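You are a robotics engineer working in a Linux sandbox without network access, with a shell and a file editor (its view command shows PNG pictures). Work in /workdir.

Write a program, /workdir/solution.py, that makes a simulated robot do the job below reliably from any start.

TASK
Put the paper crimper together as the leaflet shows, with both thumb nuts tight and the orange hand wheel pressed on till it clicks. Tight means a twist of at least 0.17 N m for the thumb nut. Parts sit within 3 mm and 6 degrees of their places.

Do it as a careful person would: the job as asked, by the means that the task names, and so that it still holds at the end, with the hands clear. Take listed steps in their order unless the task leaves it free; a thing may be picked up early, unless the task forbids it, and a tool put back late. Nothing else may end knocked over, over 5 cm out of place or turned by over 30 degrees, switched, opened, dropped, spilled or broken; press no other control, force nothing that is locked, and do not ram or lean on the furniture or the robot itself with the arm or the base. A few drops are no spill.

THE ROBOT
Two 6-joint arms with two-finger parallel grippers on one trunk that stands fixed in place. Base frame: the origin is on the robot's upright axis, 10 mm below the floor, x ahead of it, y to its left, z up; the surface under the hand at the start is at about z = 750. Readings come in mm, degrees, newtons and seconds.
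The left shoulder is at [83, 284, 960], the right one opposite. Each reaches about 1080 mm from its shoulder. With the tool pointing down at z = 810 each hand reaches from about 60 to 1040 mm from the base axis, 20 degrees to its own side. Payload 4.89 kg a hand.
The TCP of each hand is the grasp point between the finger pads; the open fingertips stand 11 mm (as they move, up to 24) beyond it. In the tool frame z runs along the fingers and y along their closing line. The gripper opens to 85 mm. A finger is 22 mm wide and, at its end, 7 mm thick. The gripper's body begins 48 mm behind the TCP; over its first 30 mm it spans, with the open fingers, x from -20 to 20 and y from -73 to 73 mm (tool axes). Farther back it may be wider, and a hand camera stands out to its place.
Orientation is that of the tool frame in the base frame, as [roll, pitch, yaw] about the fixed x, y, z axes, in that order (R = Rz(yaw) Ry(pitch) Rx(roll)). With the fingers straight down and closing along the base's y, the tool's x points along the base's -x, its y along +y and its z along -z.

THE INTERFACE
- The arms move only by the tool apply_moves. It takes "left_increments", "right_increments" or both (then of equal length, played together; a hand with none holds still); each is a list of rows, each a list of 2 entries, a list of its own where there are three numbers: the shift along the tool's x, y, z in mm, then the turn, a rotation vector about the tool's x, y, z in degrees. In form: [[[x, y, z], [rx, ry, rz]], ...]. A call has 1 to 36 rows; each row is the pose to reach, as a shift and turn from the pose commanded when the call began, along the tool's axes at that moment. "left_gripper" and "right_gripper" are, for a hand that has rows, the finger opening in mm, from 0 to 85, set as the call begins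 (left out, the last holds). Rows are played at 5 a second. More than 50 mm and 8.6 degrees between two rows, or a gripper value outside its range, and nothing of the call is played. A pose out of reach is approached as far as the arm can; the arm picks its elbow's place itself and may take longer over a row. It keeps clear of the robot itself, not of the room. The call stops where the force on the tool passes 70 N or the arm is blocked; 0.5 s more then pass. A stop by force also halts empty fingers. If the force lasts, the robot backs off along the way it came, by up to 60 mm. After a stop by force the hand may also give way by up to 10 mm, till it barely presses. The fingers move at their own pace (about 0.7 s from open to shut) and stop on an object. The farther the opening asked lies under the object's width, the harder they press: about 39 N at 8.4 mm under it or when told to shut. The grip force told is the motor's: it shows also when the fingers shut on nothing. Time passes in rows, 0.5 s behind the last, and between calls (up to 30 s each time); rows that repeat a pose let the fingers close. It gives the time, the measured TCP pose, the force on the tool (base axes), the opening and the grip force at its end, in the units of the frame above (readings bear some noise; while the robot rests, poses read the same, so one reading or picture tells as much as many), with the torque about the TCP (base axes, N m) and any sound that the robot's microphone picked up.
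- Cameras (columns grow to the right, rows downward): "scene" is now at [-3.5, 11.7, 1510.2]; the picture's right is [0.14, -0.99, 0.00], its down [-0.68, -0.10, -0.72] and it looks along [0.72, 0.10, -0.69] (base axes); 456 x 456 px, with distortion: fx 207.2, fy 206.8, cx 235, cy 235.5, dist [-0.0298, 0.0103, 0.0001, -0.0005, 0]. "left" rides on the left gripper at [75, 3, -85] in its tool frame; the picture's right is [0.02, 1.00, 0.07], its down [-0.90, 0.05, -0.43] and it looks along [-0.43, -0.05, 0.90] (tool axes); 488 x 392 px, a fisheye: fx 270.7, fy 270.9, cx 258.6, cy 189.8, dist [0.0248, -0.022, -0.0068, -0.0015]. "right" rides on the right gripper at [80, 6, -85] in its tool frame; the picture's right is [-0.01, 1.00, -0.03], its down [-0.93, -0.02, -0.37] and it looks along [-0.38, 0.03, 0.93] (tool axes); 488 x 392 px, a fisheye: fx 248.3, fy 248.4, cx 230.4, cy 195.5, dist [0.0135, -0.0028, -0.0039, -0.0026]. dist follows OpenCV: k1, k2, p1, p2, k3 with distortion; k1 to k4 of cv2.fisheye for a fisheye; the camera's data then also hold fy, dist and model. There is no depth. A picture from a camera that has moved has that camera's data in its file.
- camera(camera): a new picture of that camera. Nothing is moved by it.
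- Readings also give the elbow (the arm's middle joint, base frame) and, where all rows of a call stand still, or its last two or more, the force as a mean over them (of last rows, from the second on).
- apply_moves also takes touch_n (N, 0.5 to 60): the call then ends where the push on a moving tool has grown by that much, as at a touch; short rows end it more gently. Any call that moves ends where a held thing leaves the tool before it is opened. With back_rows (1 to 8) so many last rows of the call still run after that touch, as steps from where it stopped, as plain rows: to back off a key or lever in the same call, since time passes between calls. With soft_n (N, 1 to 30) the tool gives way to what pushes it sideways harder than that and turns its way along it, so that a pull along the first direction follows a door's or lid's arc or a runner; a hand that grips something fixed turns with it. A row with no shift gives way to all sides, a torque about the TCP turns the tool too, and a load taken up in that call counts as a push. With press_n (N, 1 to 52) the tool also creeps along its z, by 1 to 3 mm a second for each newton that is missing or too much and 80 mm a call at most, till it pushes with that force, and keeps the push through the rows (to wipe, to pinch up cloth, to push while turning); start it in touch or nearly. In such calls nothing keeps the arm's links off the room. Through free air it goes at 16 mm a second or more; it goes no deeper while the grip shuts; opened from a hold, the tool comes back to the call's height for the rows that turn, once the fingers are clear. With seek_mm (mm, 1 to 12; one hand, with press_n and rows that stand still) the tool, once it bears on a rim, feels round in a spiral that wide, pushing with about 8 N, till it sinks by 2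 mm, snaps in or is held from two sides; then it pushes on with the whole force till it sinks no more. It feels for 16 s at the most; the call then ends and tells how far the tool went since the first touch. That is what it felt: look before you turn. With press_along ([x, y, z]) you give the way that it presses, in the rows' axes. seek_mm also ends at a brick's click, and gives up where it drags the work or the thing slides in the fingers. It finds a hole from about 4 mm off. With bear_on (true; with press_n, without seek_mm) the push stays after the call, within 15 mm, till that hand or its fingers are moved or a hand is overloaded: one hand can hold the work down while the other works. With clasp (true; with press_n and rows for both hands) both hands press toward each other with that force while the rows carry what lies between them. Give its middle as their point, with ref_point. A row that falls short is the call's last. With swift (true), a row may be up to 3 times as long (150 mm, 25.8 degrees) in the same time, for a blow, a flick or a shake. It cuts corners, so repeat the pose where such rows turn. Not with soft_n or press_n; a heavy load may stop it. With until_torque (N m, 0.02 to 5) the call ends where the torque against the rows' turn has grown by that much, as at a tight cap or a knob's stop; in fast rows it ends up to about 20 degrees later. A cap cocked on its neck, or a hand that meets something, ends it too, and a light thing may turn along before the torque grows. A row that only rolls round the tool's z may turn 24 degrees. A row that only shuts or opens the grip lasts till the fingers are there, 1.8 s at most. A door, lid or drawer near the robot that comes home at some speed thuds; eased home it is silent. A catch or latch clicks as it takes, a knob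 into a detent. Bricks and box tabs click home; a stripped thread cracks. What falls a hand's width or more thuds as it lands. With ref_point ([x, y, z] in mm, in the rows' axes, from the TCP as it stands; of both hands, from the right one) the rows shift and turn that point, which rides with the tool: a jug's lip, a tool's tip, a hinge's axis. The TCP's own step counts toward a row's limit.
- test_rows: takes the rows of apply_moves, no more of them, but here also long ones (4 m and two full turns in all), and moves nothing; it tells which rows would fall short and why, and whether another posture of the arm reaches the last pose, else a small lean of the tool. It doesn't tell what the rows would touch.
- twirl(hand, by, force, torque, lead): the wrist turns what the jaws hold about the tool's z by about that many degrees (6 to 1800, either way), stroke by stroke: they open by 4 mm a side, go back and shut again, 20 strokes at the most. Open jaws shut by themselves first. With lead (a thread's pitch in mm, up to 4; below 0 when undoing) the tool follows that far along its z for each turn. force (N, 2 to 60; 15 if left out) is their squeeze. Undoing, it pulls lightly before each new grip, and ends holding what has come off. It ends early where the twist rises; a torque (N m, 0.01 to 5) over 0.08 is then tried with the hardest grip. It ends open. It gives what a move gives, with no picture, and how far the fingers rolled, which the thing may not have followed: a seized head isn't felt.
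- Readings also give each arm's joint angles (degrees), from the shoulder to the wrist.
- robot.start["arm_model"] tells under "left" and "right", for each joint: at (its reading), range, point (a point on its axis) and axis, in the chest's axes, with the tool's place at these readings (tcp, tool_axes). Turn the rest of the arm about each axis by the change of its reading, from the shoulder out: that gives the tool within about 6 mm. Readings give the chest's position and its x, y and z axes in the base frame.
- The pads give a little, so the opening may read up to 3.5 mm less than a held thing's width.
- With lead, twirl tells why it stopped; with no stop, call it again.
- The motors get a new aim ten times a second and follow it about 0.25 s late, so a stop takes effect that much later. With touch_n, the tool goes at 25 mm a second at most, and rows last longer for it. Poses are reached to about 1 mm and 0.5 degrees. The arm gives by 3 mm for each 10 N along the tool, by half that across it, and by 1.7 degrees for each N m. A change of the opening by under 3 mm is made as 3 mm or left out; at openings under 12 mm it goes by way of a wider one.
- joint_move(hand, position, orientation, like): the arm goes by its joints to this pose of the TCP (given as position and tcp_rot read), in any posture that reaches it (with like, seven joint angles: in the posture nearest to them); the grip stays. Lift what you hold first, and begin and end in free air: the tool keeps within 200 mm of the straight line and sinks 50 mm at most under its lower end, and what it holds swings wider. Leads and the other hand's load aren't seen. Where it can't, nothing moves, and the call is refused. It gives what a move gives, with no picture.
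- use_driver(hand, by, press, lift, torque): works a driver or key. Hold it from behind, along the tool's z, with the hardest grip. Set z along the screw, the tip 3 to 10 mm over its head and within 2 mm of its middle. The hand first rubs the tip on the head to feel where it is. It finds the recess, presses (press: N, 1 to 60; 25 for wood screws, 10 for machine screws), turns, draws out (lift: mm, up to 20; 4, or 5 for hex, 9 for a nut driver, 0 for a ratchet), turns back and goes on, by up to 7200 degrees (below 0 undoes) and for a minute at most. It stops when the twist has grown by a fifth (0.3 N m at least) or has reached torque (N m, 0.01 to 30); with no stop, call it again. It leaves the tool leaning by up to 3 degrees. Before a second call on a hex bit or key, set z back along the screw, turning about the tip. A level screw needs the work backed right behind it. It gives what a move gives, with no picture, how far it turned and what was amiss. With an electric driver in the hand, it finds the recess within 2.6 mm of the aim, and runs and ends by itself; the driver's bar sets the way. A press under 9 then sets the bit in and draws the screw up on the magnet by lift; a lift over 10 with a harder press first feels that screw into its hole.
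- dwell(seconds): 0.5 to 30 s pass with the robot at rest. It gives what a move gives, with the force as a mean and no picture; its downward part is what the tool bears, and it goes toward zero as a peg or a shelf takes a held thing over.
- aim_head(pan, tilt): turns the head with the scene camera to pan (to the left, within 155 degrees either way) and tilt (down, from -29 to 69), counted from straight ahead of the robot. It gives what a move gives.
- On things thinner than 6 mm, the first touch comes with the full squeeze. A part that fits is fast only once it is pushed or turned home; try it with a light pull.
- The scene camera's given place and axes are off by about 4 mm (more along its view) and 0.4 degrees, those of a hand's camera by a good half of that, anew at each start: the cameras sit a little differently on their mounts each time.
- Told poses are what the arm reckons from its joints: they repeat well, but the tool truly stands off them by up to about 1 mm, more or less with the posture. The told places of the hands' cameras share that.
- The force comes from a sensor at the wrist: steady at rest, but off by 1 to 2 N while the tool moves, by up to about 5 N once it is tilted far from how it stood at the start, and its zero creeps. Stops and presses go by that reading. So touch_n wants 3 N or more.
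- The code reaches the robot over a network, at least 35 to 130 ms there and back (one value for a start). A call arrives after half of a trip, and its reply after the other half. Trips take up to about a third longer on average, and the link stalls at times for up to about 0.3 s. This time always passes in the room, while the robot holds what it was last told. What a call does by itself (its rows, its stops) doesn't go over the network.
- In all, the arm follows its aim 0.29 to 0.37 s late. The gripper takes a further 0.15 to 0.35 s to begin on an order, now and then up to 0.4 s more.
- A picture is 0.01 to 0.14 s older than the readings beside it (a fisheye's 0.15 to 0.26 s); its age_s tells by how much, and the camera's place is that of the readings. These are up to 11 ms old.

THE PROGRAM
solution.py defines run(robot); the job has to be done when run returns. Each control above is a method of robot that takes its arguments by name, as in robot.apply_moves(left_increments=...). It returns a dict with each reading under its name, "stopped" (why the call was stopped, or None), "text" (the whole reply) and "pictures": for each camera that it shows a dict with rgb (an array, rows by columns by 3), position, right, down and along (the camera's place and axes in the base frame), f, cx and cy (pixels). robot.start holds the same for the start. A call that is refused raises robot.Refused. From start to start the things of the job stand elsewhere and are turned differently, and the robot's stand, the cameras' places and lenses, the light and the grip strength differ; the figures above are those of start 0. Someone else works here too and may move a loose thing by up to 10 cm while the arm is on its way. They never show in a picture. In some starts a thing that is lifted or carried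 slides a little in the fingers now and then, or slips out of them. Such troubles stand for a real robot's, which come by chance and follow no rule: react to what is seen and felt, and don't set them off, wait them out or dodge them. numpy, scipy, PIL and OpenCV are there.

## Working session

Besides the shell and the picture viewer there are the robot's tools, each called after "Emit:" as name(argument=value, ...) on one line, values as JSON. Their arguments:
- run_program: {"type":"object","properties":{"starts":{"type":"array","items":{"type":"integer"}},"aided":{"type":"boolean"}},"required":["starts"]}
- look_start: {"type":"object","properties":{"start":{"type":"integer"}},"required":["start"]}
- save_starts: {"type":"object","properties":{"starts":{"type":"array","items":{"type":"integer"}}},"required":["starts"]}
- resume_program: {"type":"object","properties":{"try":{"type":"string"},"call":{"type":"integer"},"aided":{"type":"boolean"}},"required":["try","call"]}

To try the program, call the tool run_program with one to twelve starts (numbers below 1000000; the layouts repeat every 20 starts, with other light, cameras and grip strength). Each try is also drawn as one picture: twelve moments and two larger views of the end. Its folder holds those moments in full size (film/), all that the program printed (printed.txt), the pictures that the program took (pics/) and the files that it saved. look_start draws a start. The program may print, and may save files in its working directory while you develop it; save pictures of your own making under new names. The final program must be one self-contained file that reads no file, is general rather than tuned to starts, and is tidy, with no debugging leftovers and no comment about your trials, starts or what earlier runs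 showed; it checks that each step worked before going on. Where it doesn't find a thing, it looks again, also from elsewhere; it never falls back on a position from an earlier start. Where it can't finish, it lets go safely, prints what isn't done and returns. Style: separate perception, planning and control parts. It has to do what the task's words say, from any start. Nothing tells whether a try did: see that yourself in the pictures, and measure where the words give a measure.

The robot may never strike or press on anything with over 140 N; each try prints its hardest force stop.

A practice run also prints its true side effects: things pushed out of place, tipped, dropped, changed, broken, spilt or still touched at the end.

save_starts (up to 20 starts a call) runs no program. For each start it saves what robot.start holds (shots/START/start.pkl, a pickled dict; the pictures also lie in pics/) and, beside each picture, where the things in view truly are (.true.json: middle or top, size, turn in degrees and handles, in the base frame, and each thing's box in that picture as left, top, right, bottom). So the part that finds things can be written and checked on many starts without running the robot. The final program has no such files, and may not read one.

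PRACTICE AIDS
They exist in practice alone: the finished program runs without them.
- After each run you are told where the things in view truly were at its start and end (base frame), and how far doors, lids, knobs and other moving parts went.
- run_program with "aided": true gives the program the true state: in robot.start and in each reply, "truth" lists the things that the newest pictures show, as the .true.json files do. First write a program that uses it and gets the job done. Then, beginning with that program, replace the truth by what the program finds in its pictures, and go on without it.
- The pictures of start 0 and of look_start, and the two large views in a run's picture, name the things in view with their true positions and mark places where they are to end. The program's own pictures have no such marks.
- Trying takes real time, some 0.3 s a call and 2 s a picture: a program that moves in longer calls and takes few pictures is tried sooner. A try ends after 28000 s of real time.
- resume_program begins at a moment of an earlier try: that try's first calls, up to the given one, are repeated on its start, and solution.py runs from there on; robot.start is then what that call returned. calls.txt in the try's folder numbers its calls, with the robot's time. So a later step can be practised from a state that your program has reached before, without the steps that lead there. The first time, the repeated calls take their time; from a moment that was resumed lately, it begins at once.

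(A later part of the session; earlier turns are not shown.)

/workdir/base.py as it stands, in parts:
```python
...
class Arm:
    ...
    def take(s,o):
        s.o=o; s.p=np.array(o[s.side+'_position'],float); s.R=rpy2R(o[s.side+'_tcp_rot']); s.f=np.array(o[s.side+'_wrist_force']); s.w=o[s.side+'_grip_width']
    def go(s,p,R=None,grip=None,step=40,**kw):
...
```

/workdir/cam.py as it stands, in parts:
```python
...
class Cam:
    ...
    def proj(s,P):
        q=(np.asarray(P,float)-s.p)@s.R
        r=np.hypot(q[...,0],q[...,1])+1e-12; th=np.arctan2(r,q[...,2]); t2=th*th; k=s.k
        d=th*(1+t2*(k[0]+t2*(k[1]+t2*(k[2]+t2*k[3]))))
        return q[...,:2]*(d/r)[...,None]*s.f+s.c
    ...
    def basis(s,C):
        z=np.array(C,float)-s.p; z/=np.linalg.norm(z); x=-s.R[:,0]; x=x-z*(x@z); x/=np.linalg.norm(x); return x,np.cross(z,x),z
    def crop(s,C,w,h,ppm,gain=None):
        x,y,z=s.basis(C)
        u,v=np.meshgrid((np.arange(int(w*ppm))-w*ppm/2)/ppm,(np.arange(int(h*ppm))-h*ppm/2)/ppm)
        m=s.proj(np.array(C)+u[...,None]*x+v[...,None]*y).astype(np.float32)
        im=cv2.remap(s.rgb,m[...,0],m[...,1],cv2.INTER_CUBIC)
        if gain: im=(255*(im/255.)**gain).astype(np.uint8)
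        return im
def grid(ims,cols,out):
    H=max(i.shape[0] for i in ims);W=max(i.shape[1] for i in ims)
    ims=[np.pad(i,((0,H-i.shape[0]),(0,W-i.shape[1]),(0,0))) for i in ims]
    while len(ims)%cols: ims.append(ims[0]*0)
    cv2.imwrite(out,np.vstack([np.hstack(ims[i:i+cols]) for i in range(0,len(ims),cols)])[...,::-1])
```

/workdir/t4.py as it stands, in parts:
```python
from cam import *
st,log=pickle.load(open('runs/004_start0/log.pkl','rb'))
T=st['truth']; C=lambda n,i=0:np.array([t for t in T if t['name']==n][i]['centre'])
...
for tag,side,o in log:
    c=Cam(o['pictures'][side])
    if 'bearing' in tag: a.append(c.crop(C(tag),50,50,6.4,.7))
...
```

View /workdir/v/a.png

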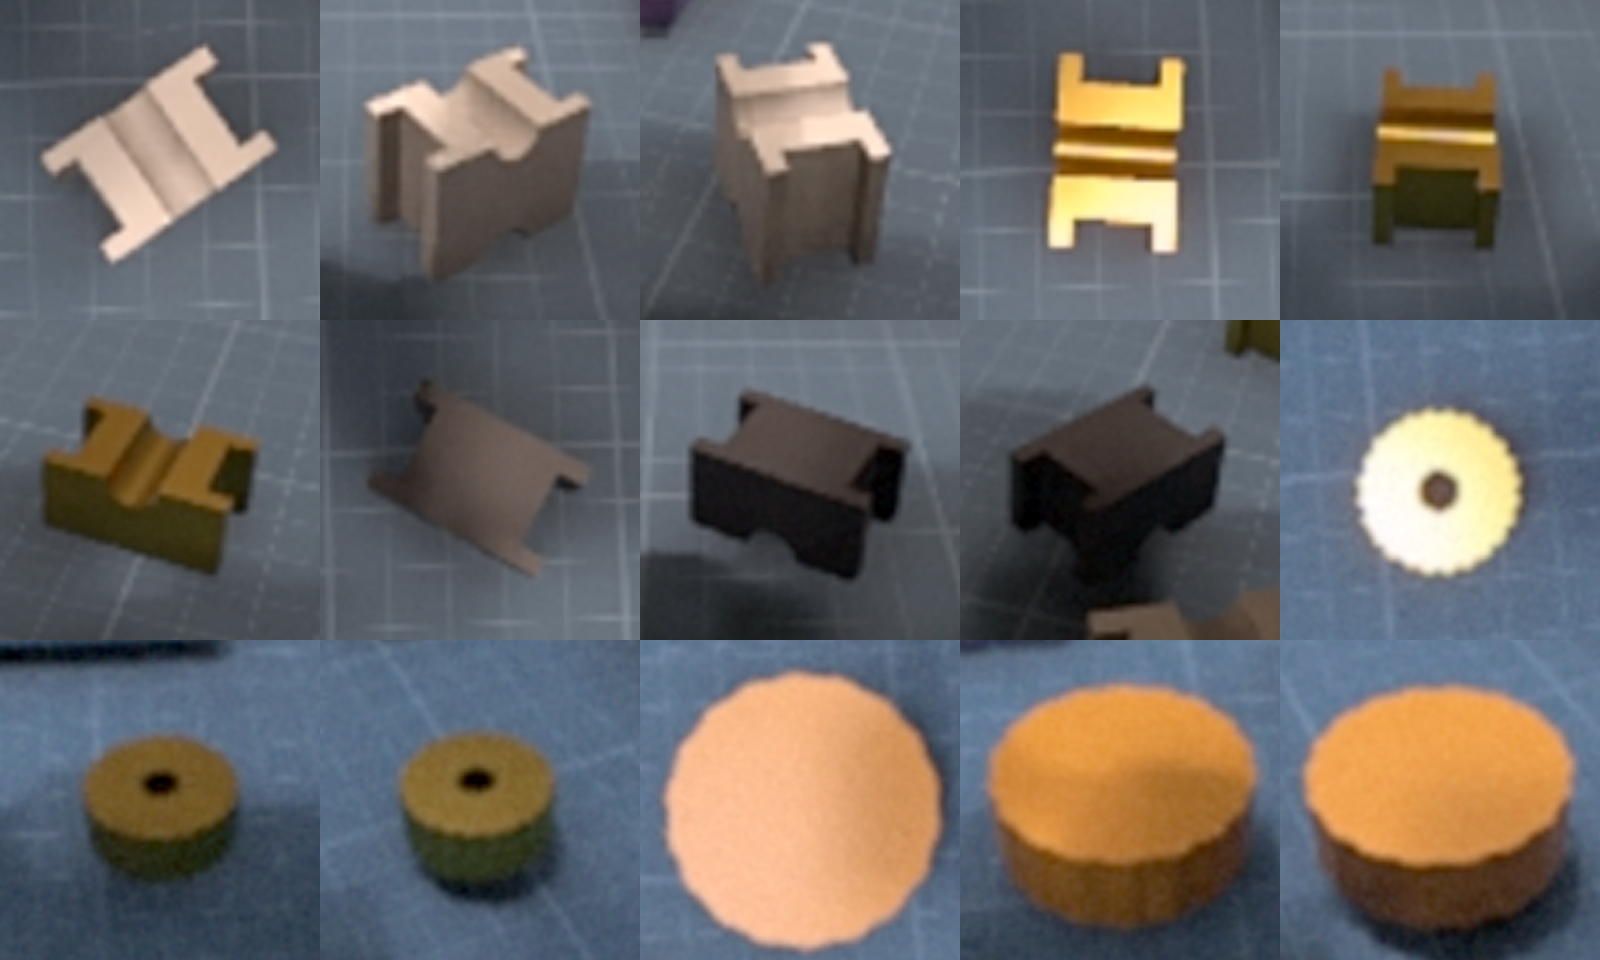

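View /workdir/v/b.png

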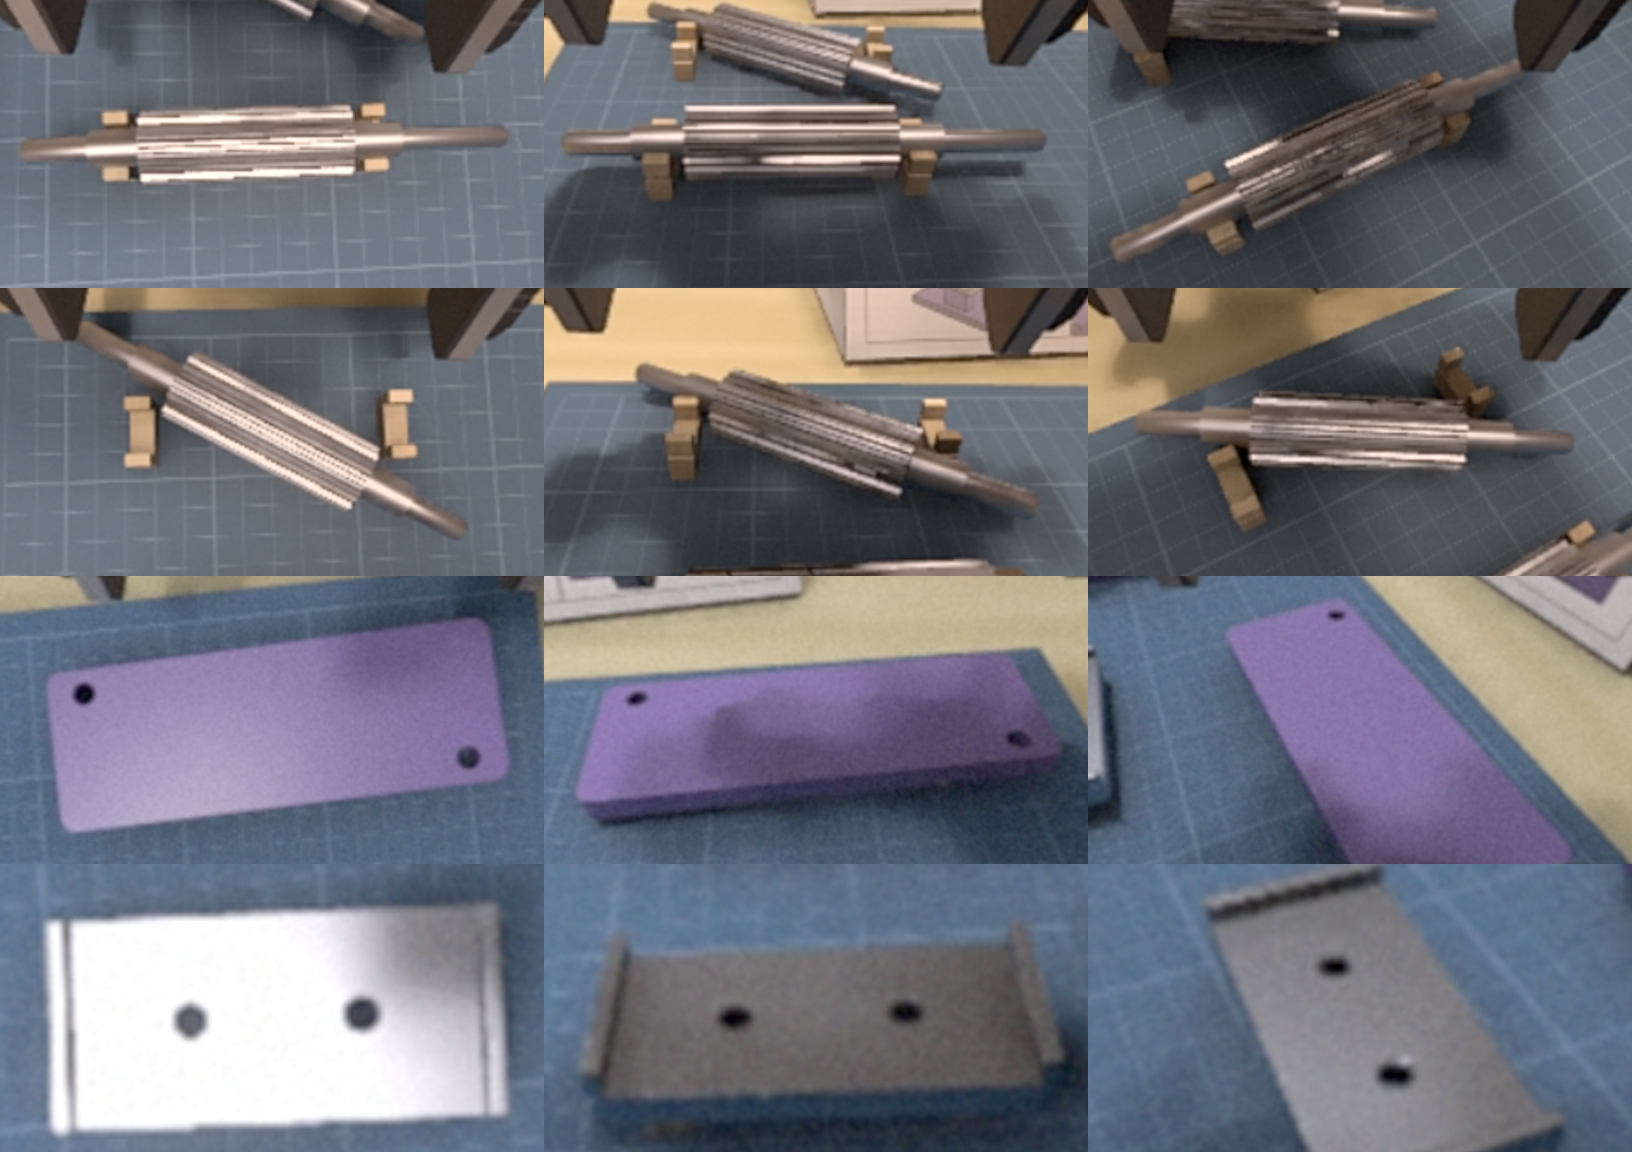

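```bash
cd /workdir; mkdir -p src; cat > src/00_head.py <<'E'
"""Assembles the paper crimper with a two-armed robot.

Parts of this file: geometry, the kit's shapes, perception, planning, control, and the job.
Lengths are in mm, angles in degrees, forces in N. A pose is a 4 x 4 matrix.
"""
import itertools
import math

import cv2
import numpy as np
from scipy import ndimage
from scipy.spatial.transform import Rotation


# ======================================================================================
# Geometry
# ======================================================================================

X, Y, Z = np.eye(3)


def unit(v):
    v = np.asarray(v, float)
    return v / (np.linalg.norm(v, axis=-1, keepdims=True) + 1e-12)


def turn(vector):
    """The rotation matrix of a rotation vector."""
    return cv2.Rodrigues(np.radians(np.asarray(vector, float)))[0]


def turn_vector(matrix):
    return Rotation.from_matrix(matrix).as_rotvec(degrees=True)


def pose(place=(0, 0, 0), axes=np.eye(3)):
    result = np.eye(4)
    result[:3, :3], result[:3, 3] = axes, place
    return result


def spin(vector):
    return pose(axes=turn(vector))


def inverse(p):
    return pose(-p[:3, :3].T @ p[:3, 3], p[:3, :3].T)


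def carry(p, points):
    return np.asarray(points, float) @ p[:3, :3].T + p[:3, 3]


def moved(p, shift=(0, 0, 0), vector=(0, 0, 0)):
    """The pose shifted, and turned about its own origin, along the outer frame's axes."""
    return pose(p[:3, 3] + shift, turn(vector) @ p[:3, :3])


def gap(a, b):
    """The distance and the angle between two poses."""
    return (float(np.linalg.norm(a[:3, 3] - b[:3, 3])),
            float(np.linalg.norm(turn_vector(a[:3, :3].T @ b[:3, :3]))))


def angle_between(a, b):
    return math.degrees(math.acos(float(np.clip(unit(a) @ unit(b), -1, 1))))


def heading(v):
    return math.degrees(math.atan2(v[1], v[0]))


def wrap(angle):
    return (angle + 180) % 360 - 180


def spaced(lo, hi, step):
    """The middles of equal pieces of a span."""
    count = max(1, math.ceil((hi - lo) / step - 0.013))
    return lo + (np.arange(count) + 0.5) * (hi - lo) / count


class Box:
    """A block along the axes."""

    def __init__(self, xs, ys, zs):
        self.lo, self.hi = np.sort(np.array([xs, ys, zs], float)).T

    def scaled(self, k):
        return Box(*zip(self.lo * k, self.hi * k))

    def distance(self, points):
        """How far points lie outside (below zero: inside)."""
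        return np.maximum(self.lo - points, points - self.hi).max(-1)

    def span(self, eye, rays):
        """Where rays enter and leave, in ray lengths."""
        rays = np.where(np.abs(rays) < 1e-9, 1e-9, rays)
        a, b = (self.lo - eye) / rays, (self.hi - eye) / rays
        return np.minimum(a, b).max(-1), np.maximum(a, b).min(-1)

    def edges(self, step):
        for axis in range(3):
            i, j = (axis + 1) % 3, (axis + 2) % 3
            along = spaced(self.lo[axis], self.hi[axis], step)
            for a, b in itertools.product((self.lo[i], self.hi[i]), (self.lo[j], self.hi[j])):
                points = np.empty((len(along), 3))
                points[:, axis], points[:, i], points[:, j] = along, a, b
                yield points, np.tile(np.eye(3)[axis], (len(along), 1))


class Rod:
    """A cylinder along one of the axes."""

    def __init__(self, axis, through, radius, ends):
        self.axis, self.radius = axis, radius
        self.through = np.array(through, float)
        self.ends = np.sort(np.array(ends, float))
        self.lo = self.through - radius * (1 - axis) + axis * self.ends[0]
        self.hi = self.through + radius * (1 - axis) + axis * self.ends[1]

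    def scaled(self, k):
        return Rod(self.axis, self.through * k, self.radius * k, self.ends * k)

    def distance(self, points):
        along = points @ self.axis
        across = np.linalg.norm((points - self.through) * (1 - self.axis), axis=-1)
        return np.maximum(across - self.radius, np.maximum(self.ends[0] - along, along - self.ends[1]))

    def span(self, eye, rays):
        start, way = (eye - self.through) * (1 - self.axis), rays * (1 - self.axis)
        a, b = (way * way).sum(-1) + 1e-12, way @ start
        root = np.sqrt(np.maximum(b * b - a * (start @ start - self.radius ** 2), 0))
        along = rays @ self.axis
        along = np.where(np.abs(along) < 1e-9, 1e-9, along)
        first, last = ((end - eye @ self.axis) / along for end in self.ends)
        return (np.maximum((-b - root) / a, np.minimum(first, last)),
                np.minimum((-b + root) / a, np.maximum(first, last)))

    def edges(self, step):
        u, v = np.roll(self.axis, 1), np.roll(self.axis, 2)
        angles = spaced(0, 2 * np.pi, min(step / self.radius, 0.4))[:, None]
        ring = np.cos(angles) * u + np.sin(angles) * v
        for end in self.ends:
            yield self.through + self.axis * end + self.radius * ring, np.cross(self.axis, ring)

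    def lines(self, directions, step):
        """Lines along the mantle, in these directions from the axis."""
        along = spaced(*self.ends, step)[:, None] * self.axis
        for direction in directions:
            yield self.through + self.radius * direction + along, np.tile(self.axis, (len(along), 1))

    def outline(self, eye, step):
        to_eye = (eye - self.through) * (1 - self.axis)
        cos = min(self.radius / (np.linalg.norm(to_eye) + 1e-9), 1.0)
        side = np.cross(self.axis, unit(to_eye)) * math.sqrt(1 - cos * cos)
        return self.lines([unit(to_eye) * cos + side, unit(to_eye) * cos - side], step)


class Shape:
    """Boxes and rods joined, less some bores, with points along the edges that result."""

    def __init__(self, solids, bores=(), step=1.5):
        self.solids, self.bores, self.step = list(solids), list(bores), step
        self.lo = np.min([s.lo for s in self.solids], 0)
        self.hi = np.max([s.hi for s in self.solids], 0)
        self.reach = float(np.linalg.norm(np.maximum(-self.lo, self.hi)))
        self._creases = None

    def scaled(self, k):
        return Shape([s.scaled(k) for s in self.solids], [b.scaled(k) for b in self.bores], self.step * k)

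    def distance(self, points):
        return np.min([s.distance(points) for s in self.solids], 0)

    def contains(self, points):
        inside = self.distance(points) < 0
        for bore in self.bores:
            inside &= bore.distance(points) > 0
        return inside

    def creases(self):
        """Points on the sharp edges, and the edges' directions."""
        if self._creases is None:
            pieces = [e for s in self.solids + self.bores for e in s.edges(self.step)]
            for bore in self.bores:
                pieces += bore.lines([np.roll(bore.axis, 1), -np.roll(bore.axis, 1)], self.step)
            points, ways = (np.vstack(c) for c in zip(*pieces))
            u = unit(np.cross(ways, [0.31, 0.53, 0.79]))
            v = np.cross(ways, u)
            filled = np.mean([self.contains(points + 0.1 * (math.cos(a) * u + math.sin(a) * v))
                              for a in spaced(0, 2 * np.pi, np.pi / 8)], 0)
            sharp = np.abs(np.abs(filled - 0.5) - 0.25) < 0.14
            self._creases = points[sharp], ways[sharp]
        return self._creases

    def edges(self, eye):
        """The sharp edges, and the outlines that round parts have from this eye."""
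        pieces = [self.creases()]
        for solid in self.solids:
            if isinstance(solid, Rod):
                pieces += solid.outline(eye, self.step)
        return tuple(np.vstack(c) for c in zip(*pieces))

    def hides(self, eye, points, beyond=1.0):
        """Whether the lines of sight, followed to so many times the points' distance, pass through the shape."""
        rays = points - eye
        holes = [b.span(eye, rays) for b in self.bores]
        through = np.zeros(points.shape[:-1])
        for solid in self.solids:
            a, b = solid.span(eye, rays)
            a, b = np.maximum(a, 0), np.minimum(b, beyond)
            length = np.maximum(b - a, 0)
            for c, d in holes:
                length -= np.maximum(np.minimum(b, d) - np.maximum(a, c), 0)
            through += length
        return through * np.linalg.norm(rays, axis=-1) > 0.2
E
cat > t5.py <<'E'
exec(open('src/00_head.py').read())
from cam import *
import sys
def frame(p):
    s=[Box((-75,75),(p['y0'],p['y0']+108),(0,p['hb']))]
    for sx in(-1,1):
        xs=(sx*p['xi'],sx*p['xo'])
        for sy in(-1,1): s.append(Box(xs,(sy*p['yi'],sy*p['yo']),(p['hb'],p['ht'])))
        s.append(Box(xs,(-p['yi'],p['yi']),(p['hb'],p['hs'])))
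        s.append(Rod(Z,(sx*p['sx'],-sx*p['sy'],0),p['sr'],(p['ht'],p['st'])))
        s.append(Rod(Z,(sx*p['px'],p['py'],0),p['pr'],(p['ph'],p['pt'])))
    s.append(Box((-p['pw'],p['pw']),(p['p0'],p['p1']),(p['hb'],p['ph'])))
    return Shape(s,step=2.5)
P0=dict(y0=-64,hb=10,xi=56,xo=66,yi=11,yo=21,ht=80,hs=20,sx=61,sy=16,sr=3,st=99.5,px=14,py=-42,pr=2.5,ph=38,pt=43,pw=21,p0=-50,p1=-34)
def feat(rgb):
    a=np.log(rgb.astype(np.float32)+12)
    l=a.mean(2,keepdims=True)
    return cv2.GaussianBlur(l+(a-l)*2,(0,0),.6)
def samp(im,uv): 
    uv=uv.astype(np.float32); return cv2.remap(im,uv[...,0],uv[...,1],cv2.INTER_CUBIC,borderMode=cv2.BORDER_REPLICATE)
def search(F,uv,n,r):
    o=np.arange(-r-1,r+1.01,.5); t=np.stack([-n[:,1],n[:,0]],1)
    pr=sum(samp(F,uv[:,None]+o[None,:,None]*n[:,None]+k*t[:,None]) for k in(-1,0,1))/3
    g=np.linalg.norm(pr[:,2:]-pr[:,:-2],axis=2); o=o[1:-1]
    pk=(g[:,1:-1]>=g[:,2:])&(g[:,1:-1]>g[:,:-2])
    sc=np.where(pk,np.sqrt(g[:,1:-1])*np.exp(-.5*(o[1:-1]/(r*.7))**2),0)
    k=sc.argmax(1)+1; i=np.arange(len(k)); a,b,c=g[i,k-1],g[i,k],g[i,k+1]
    d=o[k]+.25*(a-c)/(a-2*b+c-1e-9)
    w=np.where(sc.max(1)>0,np.clip((b-.03)/.12,0,1),0)
    return np.where(w>0,d,0),w
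def toolpose(st,side,c):
    T0=pose(st[side+'_position'],Rotation.from_euler('xyz',st[side+'_tcp_rot'],degrees=True).as_matrix()); c0=Cam(st['pictures'][side])
    return pose(c.p,c.R)@inverse(inverse(T0)@pose(c0.p,c0.R))
FING=Shape([Box((-14,14),(s*40,s*56),(-40,13)) for s in(-1,1)]+[Box((-22,22),(s*25,s*75),(-80,-20)) for s in(-1,1)]+[Box((-40,40),(-45,45),(-150,-52))])
def fitall(build,P,free,cams,x,posef,radii,sig,show=None):
    # cams: list of (side,Cam,told pose,tool pose) ; posef(x,i)->(part pose,scale,cam pose)
    P=dict(P); x=np.array(x,float); x0=x.copy()
    def pj(x,i,pts):
        T,k,C=posef(x,i); c=cams[i][1]; c.p=C[:3,3]; c.R=C[:3,:3]; return c.proj(carry(T,pts*k))
    for r in radii:
        sh=build(P); alt=[build({**P,k:P[k]+1e-4}) for k in free]
        J=[];D=[];W=[];ov=[]
        for i,(side,c,told,tool) in enumerate(cams):
            T,k,C=posef(x,i); eye=carry(inverse(T),C[:3,3])/k
            pts,ways=sh.edges(eye); vis=~sh.hides(eye,pts)
            vis&=~FING.hides(carry(inverse(tool),C[:3,3]),carry(inverse(tool)@T,pts*k))
            uv=pj(x,i,pts); vis&=(uv>4).all(1)&(uv<[484,388]).all(1)
            pts,ways,uv=pts[vis],ways[vis],uv[vis]
            t=unit(pj(x,i,pts+ways*.1)-uv); n=np.stack([t[:,1],-t[:,0]],1)
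            d,w=search(c.F,uv,n,r)
            j=[((pj(x+1e-4*e,i,pts)-uv)*n).sum(1)/1e-4 for e in np.eye(len(x))]+[((pj(x,i,a.edges(eye)[0][vis])-uv)*n).sum(1)/1e-4 for a in alt]
            J.append(np.array(j).T);D.append(d);W.append(w); ov.append((uv,uv+n*d[:,None],w)); pj(x,i,pts)
        per=[np.median(np.abs(d[w>.3])) for d,w in zip(D,W)]
        J=np.vstack(J);D=np.hstack(D);W=np.hstack(W); dx=np.zeros(J.shape[1])
        pr=np.r_[1/np.array(sig,float)**2,np.ones(len(free))*1.]
        for it in range(6):
            e=D-J@dx; w=W/(1+(e/(r*.25))**2)**2
            dx=np.linalg.solve(J.T@(J*w[:,None])+np.diag(pr),J.T@(w*D)-pr*np.r_[x-x0,np.zeros(len(free))])
        x+=dx[:len(x)]
        for k,v in zip(free,dx[len(x):]): P[k]+=v
    print('med',np.round(per,2))
    if show:
        ims=[]
        for (side,c,_,_),(uv,tg,w) in zip(cams,ov):
            lo=np.maximum(uv.min(0)-10,0).astype(int); hi=(uv.max(0)+10).astype(int); S=show/max(hi-lo)
            im=cv2.resize((255*(c.rgb[lo[1]:hi[1],lo[0]:hi[0]]/255.)**.7).astype(np.uint8),None,fx=S,fy=S,interpolation=cv2.INTER_CUBIC)
            for u in uv: cv2.circle(im,tuple(np.round(((u-lo+.5)*S-.5)*16).astype(int)),16,(0,255,0),-1,cv2.LINE_AA,4)
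            ims.append(im)
        return x,P,ims
    return x,P,None
st,log=pickle.load(open('runs/004_start0/log.pkl','rb'))
def load(tagw):
    cams=[]
    for tag,side,o in log:
        if tag==tagw:
            c=Cam(o['pictures'][side]); c.F=feat(c.rgb); cams.append((side,c,pose(c.p,c.R),toolpose(st,side,c)))
    return cams
np.set_printoptions(precision=2,suppress=True,linewidth=160)
if __name__=='__main__':
    cams=load('frame')
    def posef(x,i):
        e=x[5:11] if cams[i][0]=='left' else x[11:17]
        off=x[17:20]*(1 if cams[i][0]=='left' else -1)
        return pose(x[:3]+off,turn(Z*x[3])),x[4]/100,cams[i][2]@pose(e[:3],turn(e[3:]))
    x=np.r_[603,60.7,761.4,-86,94.7,np.zeros(15)]; sig=[9,9,9,9,.01]+[2,2,2,.3,.3,.3]*2+[1,1,1]
    x,P,_=fitall(frame,P0,[],cams,x,posef,[8,6],sig)
    x,P,ims=fitall(frame,P,list(P0),cams,x,posef,[6,5,4,4,3,3,2,2,1.5,1.5],sig,520)
    print(x); print({k:round(float(v),2) for k,v in P.items()})
    pickle.dump((x,P),open('cal0.pkl','wb'))
    grid([ims[i] for i in(0,1,2,4,13,19)],3,'v/a.png')
E
time python3 t5.py
```

```text
med [0.98 0.82 0.95 1.3  1.06 1.34 0.94 0.93 0.87 0.97 0.87 0.95 0.94 1.02 1.13 1.08 0.79 0.99 1.17 1.05]
med [0.38 0.48 0.34 0.36 0.34 0.57 0.33 0.36 0.39 0.46 0.39 0.29 0.36 0.44 0.47 0.43 0.47 0.41 0.3  0.39]
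[606.83  60.73 763.82 -85.78  94.7   -1.01  -0.06   0.15  -0.15   0.21   0.39  -0.32   1.67  -0.39   0.02   0.19   0.16   0.32  -0.13   0.21]
{'y0': -68.01, 'hb': 8.22, 'xi': 55.16, 'xo': 65.4, 'yi': 11.6, 'yo': 24.41, 'ht': 76.96, 'hs': 20.8, 'sx': 61.19, 'sy': 17.72, 'sr': 2.12, 'st': 95.84, 'px': 13.98, 'py': -47.15, 'pr': 2.36, 'ph': 43.65, 'pt': 43.91, 'pw': 21.55, 'p0': -55.55, 'p1': -38.82}
real	0m6.500s
user	0m7.737s
sys	0m0.211s
```

View /workdir/v/a.png

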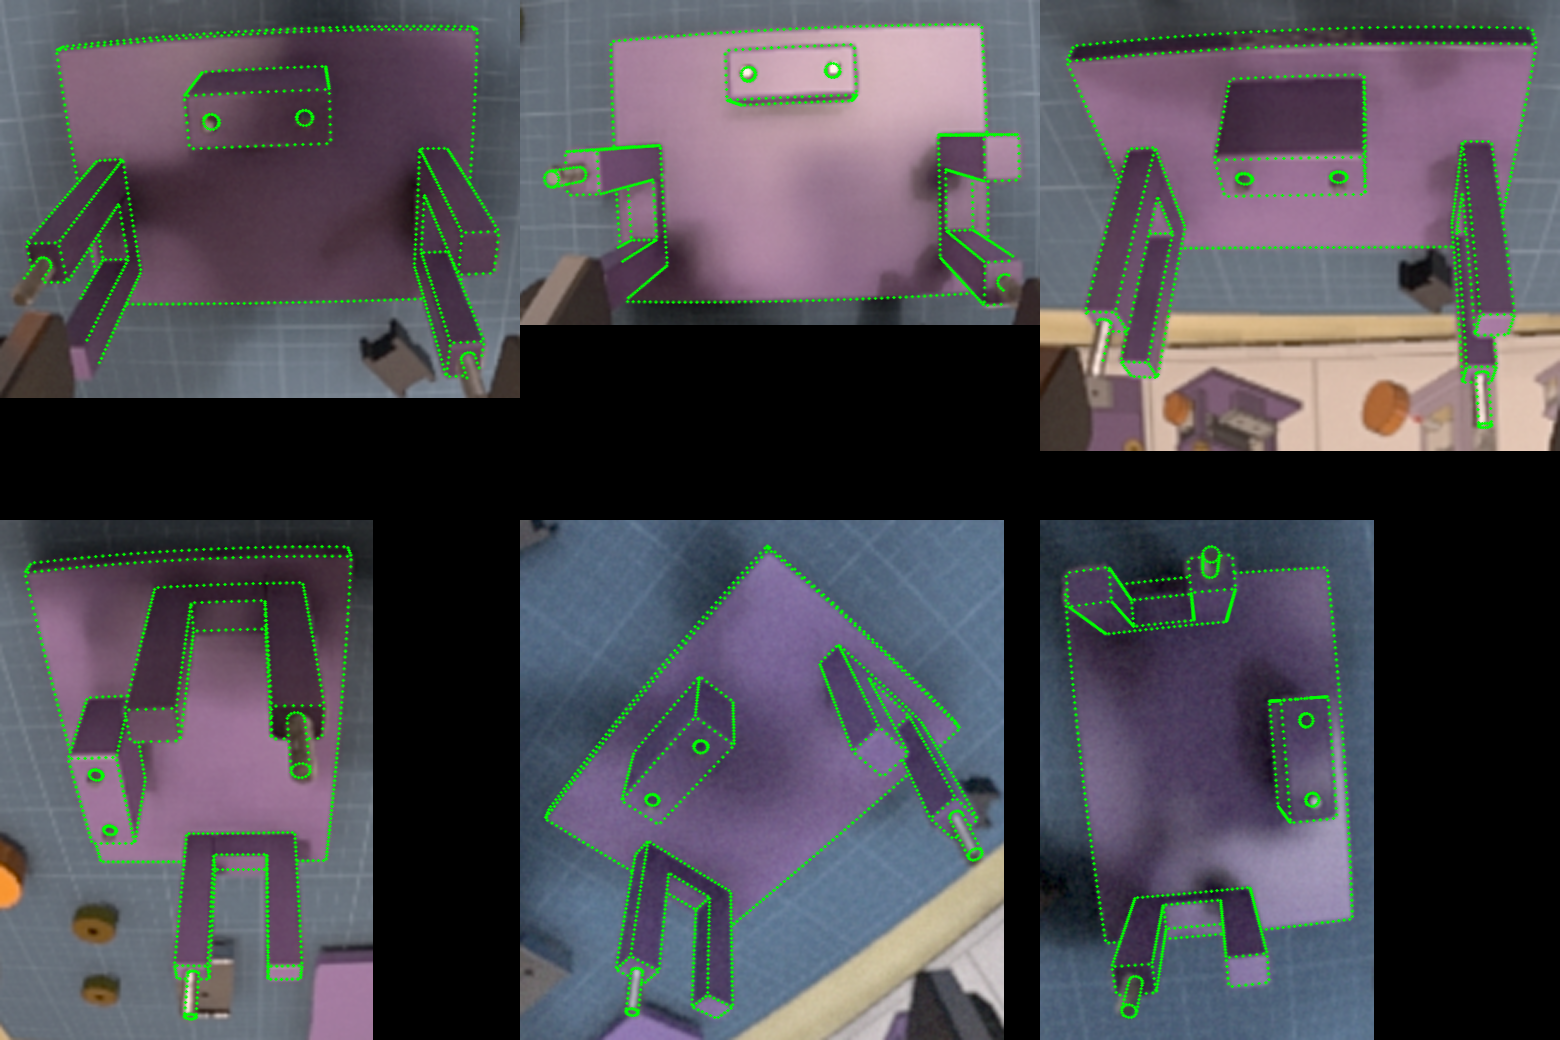

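```bash
cd /workdir; cat > t6.py <<'E'
import t5
from t5 import *
def mk(gam,cw,bl):
    def feat(rgb):
        a=((rgb.astype(np.float32)+.5)/255)**gam
        l=(a@np.float32([.3,.55,.15]))[...,None]
        f=l+(a-l)*cw
        return cv2.GaussianBlur(f,(0,0),bl)
    def search(F,uv,n,r):
        o=np.arange(-r-1,r+1.01,.5); t=np.stack([-n[:,1],n[:,0]],1)
        pr=sum(samp(F,uv[:,None]+o[None,:,None]*n[:,None]+k*t[:,None]) for k in(-1,0,1))/3
        g=np.linalg.norm(pr[:,2:]-pr[:,:-2],axis=2)/(pr.mean((1,2))[:,None]+.05**gam)/gam; o=o[1:-1]
        pk=(g[:,1:-1]>=g[:,2:])&(g[:,1:-1]>g[:,:-2])
        sc=np.where(pk,np.sqrt(np.abs(g[:,1:-1]))*np.exp(-.5*(o[1:-1]/(r*.7))**2),0)
        k=sc.argmax(1)+1; i=np.arange(len(k)); a,b,c=g[i,k-1],g[i,k],g[i,k+1]
        d=o[k]+.25*(a-c)/(a-2*b+c-1e-9)
        w=np.where(sc.max(1)>0,np.clip((b-.03)/.12,0,1),0)
        return np.where(w>0,d,0),w
    t5.feat=feat; t5.search=search
if __name__=='__main__':
  P1=dict(y0=-68,hb=10,xi=55,xo=66,yi=12,yo=24,ht=79,hs=23,sx=60.5,sy=18,sr=2.8,st=99.5,px=14,py=-47,pr=2.5,ph=44,pt=49,pw=22,p0=-55,p1=-39)
  for gam,cw in[(.5,2),(1,1),(1.5,2),(2.2,1),(1,3),(1,2)]:
    mk(gam,cw,.6)
    cams=load('frame')
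    def posef(x,i):
        e=x[5:11] if cams[i][0]=='left' else x[11:17]
        off=x[17:20]*(1 if cams[i][0]=='left' else -1)
        if len(x)>20: off=off+x[20+4*i:23+4*i]
        return pose(x[:3]+off,turn(Z*(x[3]+(x[23+4*i] if len(x)>20 else 0)))),x[4]/100,cams[i][2]@pose(e[:3],turn(e[3:]))
    x=np.r_[606.8,60.7,761.7,-85.8,94.7,np.zeros(15)]; sig=[9,9,9,9,.01]+[2,2,2,.3,.3,.3]*2+[1,1,1]
    print(gam,cw)
    x,P,ims=fitall(frame,P1,[k for k in P1 if k!='hb'],cams,x,posef,[4,3,2,2,1.5,1.5,1.5],sig)
    print(x); print({k:round(float(v),2) for k,v in P.items()})
  pickle.dump((x,P),open('cal0.pkl','wb'))
  x,P,ims=fitall(frame,P,[k for k in P1 if k!='hb'],cams,np.r_[x,np.zeros(80)],posef,[2,1.5,1.5],sig+[.5]*80,520)
  print(x[:20]);print(x[20:].reshape(-1,4).T);print({k:round(float(v),2) for k,v in P.items()})
E
time python3 t6.py
```

```text
0.5 2
med [0.36 0.43 0.43 0.36 0.34 0.56 0.33 0.33 0.33 0.41 0.36 0.29 0.43 0.4  0.48 0.38 0.45 0.4  0.29 0.39]
[606.84  60.75 762.16 -85.79  94.7   -1.08   0.25  -0.48  -0.08   0.23   0.37  -0.26   1.56  -0.79  -0.01   0.18   0.16   0.34  -0.1    0.25]
{'y0': -68.06, 'hb': 10.0, 'xi': 55.23, 'xo': 65.59, 'yi': 11.61, 'yo': 24.52, 'ht': 79.13, 'hs': 22.68, 'sx': 60.4, 'sy': 18.64, 'sr': 2.37, 'st': 98.46, 'px': 14.13, 'py': -47.25, 'pr': 1.41, 'ph': 44.3, 'pt': 50.68, 'pw': 21.49, 'p0': -55.89, 'p1': -38.74}
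1 1
med [0.41 0.46 0.4  0.37 0.37 0.58 0.38 0.33 0.34 0.44 0.37 0.3  0.4  0.39 0.52 0.4  0.43 0.39 0.27 0.38]
[606.87  60.78 761.93 -85.82  94.7   -0.96   0.23  -0.98  -0.09   0.2    0.36  -0.37   1.51  -1.45  -0.02   0.21   0.18   0.34  -0.11   0.25]
{'y0': -68.06, 'hb': 10.0, 'xi': 55.31, 'xo': 65.87, 'yi': 11.63, 'yo': 24.66, 'ht': 79.48, 'hs': 23.28, 'sx': 60.52, 'sy': 18.48, 'sr': 2.17, 'st': 99.24, 'px': 14.14, 'py': -47.39, 'pr': 1.36, 'ph': 44.41, 'pt': 50.98, 'pw': 21.72, 'p0': -56.01, 'p1': -38.81}
1.5 2
med [0.41 0.49 0.36 0.35 0.38 0.51 0.32 0.3  0.37 0.5  0.41 0.34 0.34 0.37 0.48 0.41 0.41 0.33 0.31 0.38]
[606.92  60.75 762.02 -85.86  94.7   -0.92   0.02  -1.2   -0.15   0.19   0.39  -0.33   1.4   -1.62  -0.07   0.19   0.22   0.34  -0.1    0.28]
{'y0': -68.1, 'hb': 10.0, 'xi': 55.3, 'xo': 65.99, 'yi': 11.59, 'yo': 24.76, 'ht': 79.49, 'hs': 23.6, 'sx': 60.76, 'sy': 18.22, 'sr': 2.98, 'st': 98.21, 'px': 14.03, 'py': -47.38, 'pr': 2.58, 'ph': 45.48, 'pt': 47.53, 'pw': 21.91, 'p0': -56.03, 'p1': -38.95}
2.2 1
med [0.43 0.49 0.36 0.38 0.44 0.5  0.36 0.31 0.4  0.51 0.42 0.36 0.33 0.39 0.54 0.42 0.4  0.33 0.34 0.45]
[606.91  60.72 761.86 -85.89  94.7   -0.74  -0.1   -1.73  -0.17   0.15   0.38  -0.32   1.27  -2.27  -0.1    0.18   0.25   0.33  -0.08   0.23]
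{'y0': -68.07, 'hb': 10.0, 'xi': 55.35, 'xo': 66.22, 'yi': 11.65, 'yo': 24.91, 'ht': 79.72, 'hs': 24.1, 'sx': 60.73, 'sy': 18.94, 'sr': 2.43, 'st': 99.11, 'px': 14.12, 'py': -47.47, 'pr': 2.72, 'ph': 45.72, 'pt': 47.71, 'pw': 22.1, 'p0': -56.22, 'p1': -39.05}
1 3
med [0.4  0.46 0.34 0.34 0.33 0.54 0.33 0.3  0.33 0.43 0.36 0.32 0.36 0.38 0.44 0.38 0.43 0.37 0.28 0.38]
[606.88  60.72 762.2  -85.87  94.7   -0.96   0.17  -0.7   -0.11   0.2    0.39  -0.21   1.39  -1.04  -0.06   0.16   0.22   0.35  -0.11   0.26]
{'y0': -68.1, 'hb': 10.0, 'xi': 55.19, 'xo': 65.79, 'yi': 11.6, 'yo': 24.63, 'ht': 79.19, 'hs': 23.15, 'sx': 60.61, 'sy': 18.17, 'sr': 2.9, 'st': 97.87, 'px': 14.12, 'py': -47.33, 'pr': 1.38, 'ph': 44.19, 'pt': 50.69, 'pw': 21.54, 'p0': -55.98, 'p1': -38.75}
1 2
med [0.39 0.47 0.39 0.35 0.34 0.57 0.34 0.31 0.34 0.43 0.36 0.31 0.4  0.39 0.47 0.38 0.42 0.37 0.27 0.36]
[606.87  60.76 762.1  -85.82  94.7   -1.01   0.16  -0.84  -0.11   0.22   0.36  -0.35   1.39  -1.24  -0.06   0.2    0.18   0.35  -0.1    0.27]
{'y0': -68.07, 'hb': 10.0, 'xi': 55.26, 'xo': 65.83, 'yi': 11.61, 'yo': 24.64, 'ht': 79.34, 'hs': 23.19, 'sx': 60.52, 'sy': 18.7, 'sr': 2.42, 'st': 98.58, 'px': 14.12, 'py': -47.35, 'pr': 1.36, 'ph': 44.25, 'pt': 50.83, 'pw': 21.62, 'p0': -55.99, 'p1': -38.76}
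med [0.36 0.32 0.36 0.28 0.33 0.47 0.3  0.32 0.33 0.39 0.36 0.28 0.34 0.36 0.43 0.36 0.39 0.36 0.26 0.35]
[606.81  60.81 761.86 -85.75  94.7   -1.17   0.17  -0.72  -0.08   0.26   0.34  -0.42   1.56  -1.01   0.01   0.23   0.11   0.36  -0.15   0.27]
[[ 0.24 -0.26 -0.02 -0.18  0.09  0.01 -0.08  0.02  0.02  0.16  0.08 -0.02 -0.11  0.06  0.06  0.14 -0.21  0.02  0.   -0.03]
 [-0.12  0.26 -0.15  0.24 -0.06 -0.16  0.11 -0.06 -0.04 -0.04 -0.05 -0.09 -0.08  0.05  0.13  0.03 -0.06  0.    0.12 -0.04]
 [-0.14 -0.33  0.18  0.48  0.14  0.34 -0.37  0.14 -0.29 -0.14 -0.11 -0.17  0.11  0.35  0.23 -0.17 -0.2   0.07 -0.18  0.07]
 [-0.03  0.1  -0.   -0.09 -0.09 -0.32  0.08  0.04 -0.11 -0.01 -0.02  0.02  0.23  0.07  0.11 -0.02 -0.06  0.1   0.03 -0.02]]
{'y0': -68.05, 'hb': 10.0, 'xi': 55.2, 'xo': 65.82, 'yi': 11.63, 'yo': 24.62, 'ht': 79.35, 'hs': 23.23, 'sx': 60.56, 'sy': 18.67, 'sr': 2.53, 'st': 98.37, 'px': 14.14, 'py': -47.34, 'pr': 1.36, 'ph': 44.24, 'pt': 50.87, 'pw': 21.7, 'p0': -55.93, 'p1': -38.76}
real	0m26.527s
user	0m31.590s
sys	0m0.333s
```

```bash
cd /workdir; cat > t7.py <<'E'
from t6 import *
mk(1,2,.6)
x,P=pickle.load(open('cal0.pkl','rb'))
cams=load('frame')
ims=[]
for i,C in [(2,(60,0,60)),(2,(-60,0,60)),(4,(-60,0,55)),(2,(0,-50,25)),(1,(60,0,60)),(4,(0,-50,35))]:
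    side,c,told,_=cams[i]; e=x[5:11]; K=told@pose(e[:3],turn(e[3:])); c.p=K[:3,3]; c.R=K[:3,:3]
    T=pose(x[:3]+x[17:20],turn(Z*x[3])); Cw=carry(T,np.array(C)*.947)
    ppm=6; im=c.crop(Cw,85,85,ppm,.7); bx,by,bz=c.basis(Cw)
    sh=frame(P); eye=carry(inverse(T),c.p)/.947; pts,_=sh.edges(eye); pts=carry(T,pts[~sh.hides(eye,pts)][::2]*.947)-c.p
    uv=np.stack([pts@bx,pts@by],1)/(pts@bz)[:,None]*np.linalg.norm(Cw-c.p)*ppm+85*ppm/2
    for u in uv: cv2.circle(im,tuple(np.round(u*16).astype(int)),12,(0,255,0),-1,cv2.LINE_AA,4)
    ims.append(im)
grid(ims,3,'v/a.png')
E
python3 t7.py
```

```text
(no output)
```

View /workdir/v/a.png

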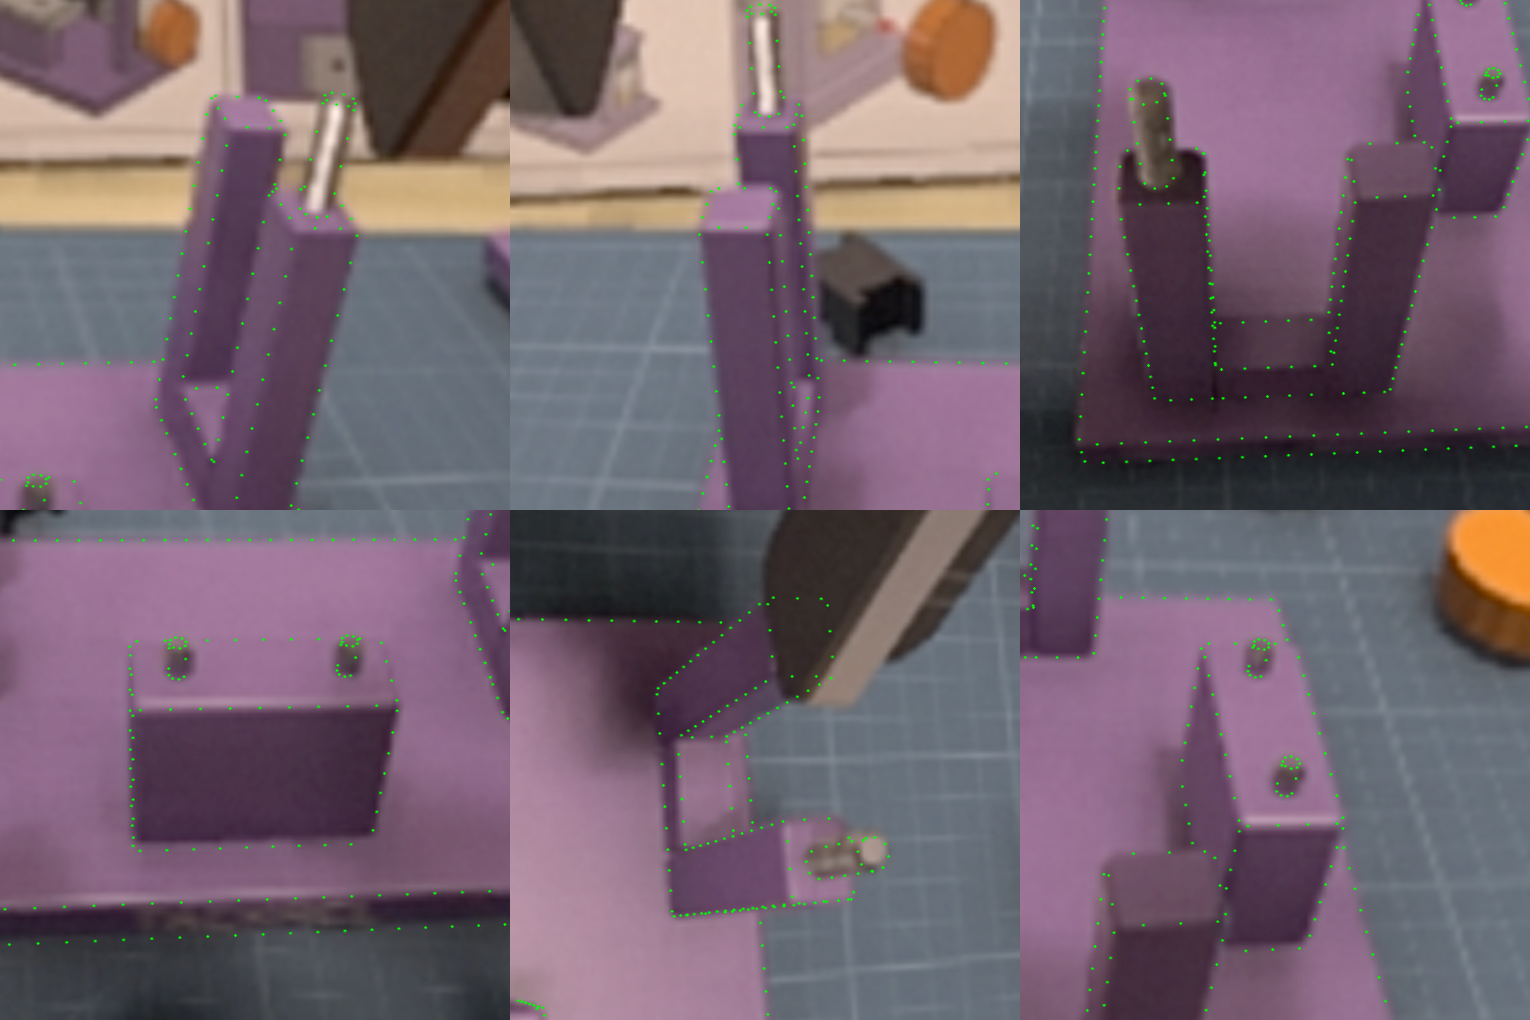

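```bash
cd /workdir; cat > t8.py <<'E'
from t6 import *
mk(1,2,.6)
x,P=pickle.load(open('cal0.pkl','rb'))
cams=load('frame')
ims=[]
for i in [1,2,4,12]:
    side,c,told,_=cams[i]; e=x[5:11] if side=='left' else x[11:17]; K=told@pose(e[:3],turn(e[3:])); c.p=K[:3,3]; c.R=K[:3,:3]
    T=pose(x[:3]+x[17:20]*(1 if side=='left' else -1),turn(Z*x[3]))
    sh=frame(P); eye=carry(inverse(T),c.p)/.947; pts,ways=sh.edges(eye); v=~sh.hides(eye,pts); pts=pts[v]; ways=ways[v]
    uv=c.proj(carry(T,pts*.947)); t=unit(c.proj(carry(T,(pts+ways*.1)*.947))-uv); n=np.stack([t[:,1],-t[:,0]],1)
    d,w=t5.search(c.F,uv,n,2)
    lo=np.maximum(uv.min(0)-10,0).astype(int); hi=(uv.max(0)+10).astype(int); S=720/max(hi-lo)
    im=cv2.resize((255*(c.rgb[lo[1]:hi[1],lo[0]:hi[0]]/255.)**.7).astype(np.uint8),None,fx=S,fy=S,interpolation=cv2.INTER_NEAREST)
    f=lambda u:tuple(np.round(((u-lo+.5)*S-.5)*16).astype(int))
    for u,nn,dd,ww in zip(uv,n,d,w):
        if ww>.3: cv2.line(im,f(u),f(u+nn*dd*5),(255,255,0),1,cv2.LINE_AA,4); cv2.circle(im,f(u),16,(0,255,0),-1,cv2.LINE_AA,4)
    ims.append(im)
grid(ims,2,'v/a.png')
E
python3 t8.py
```

```text
(no output)
```

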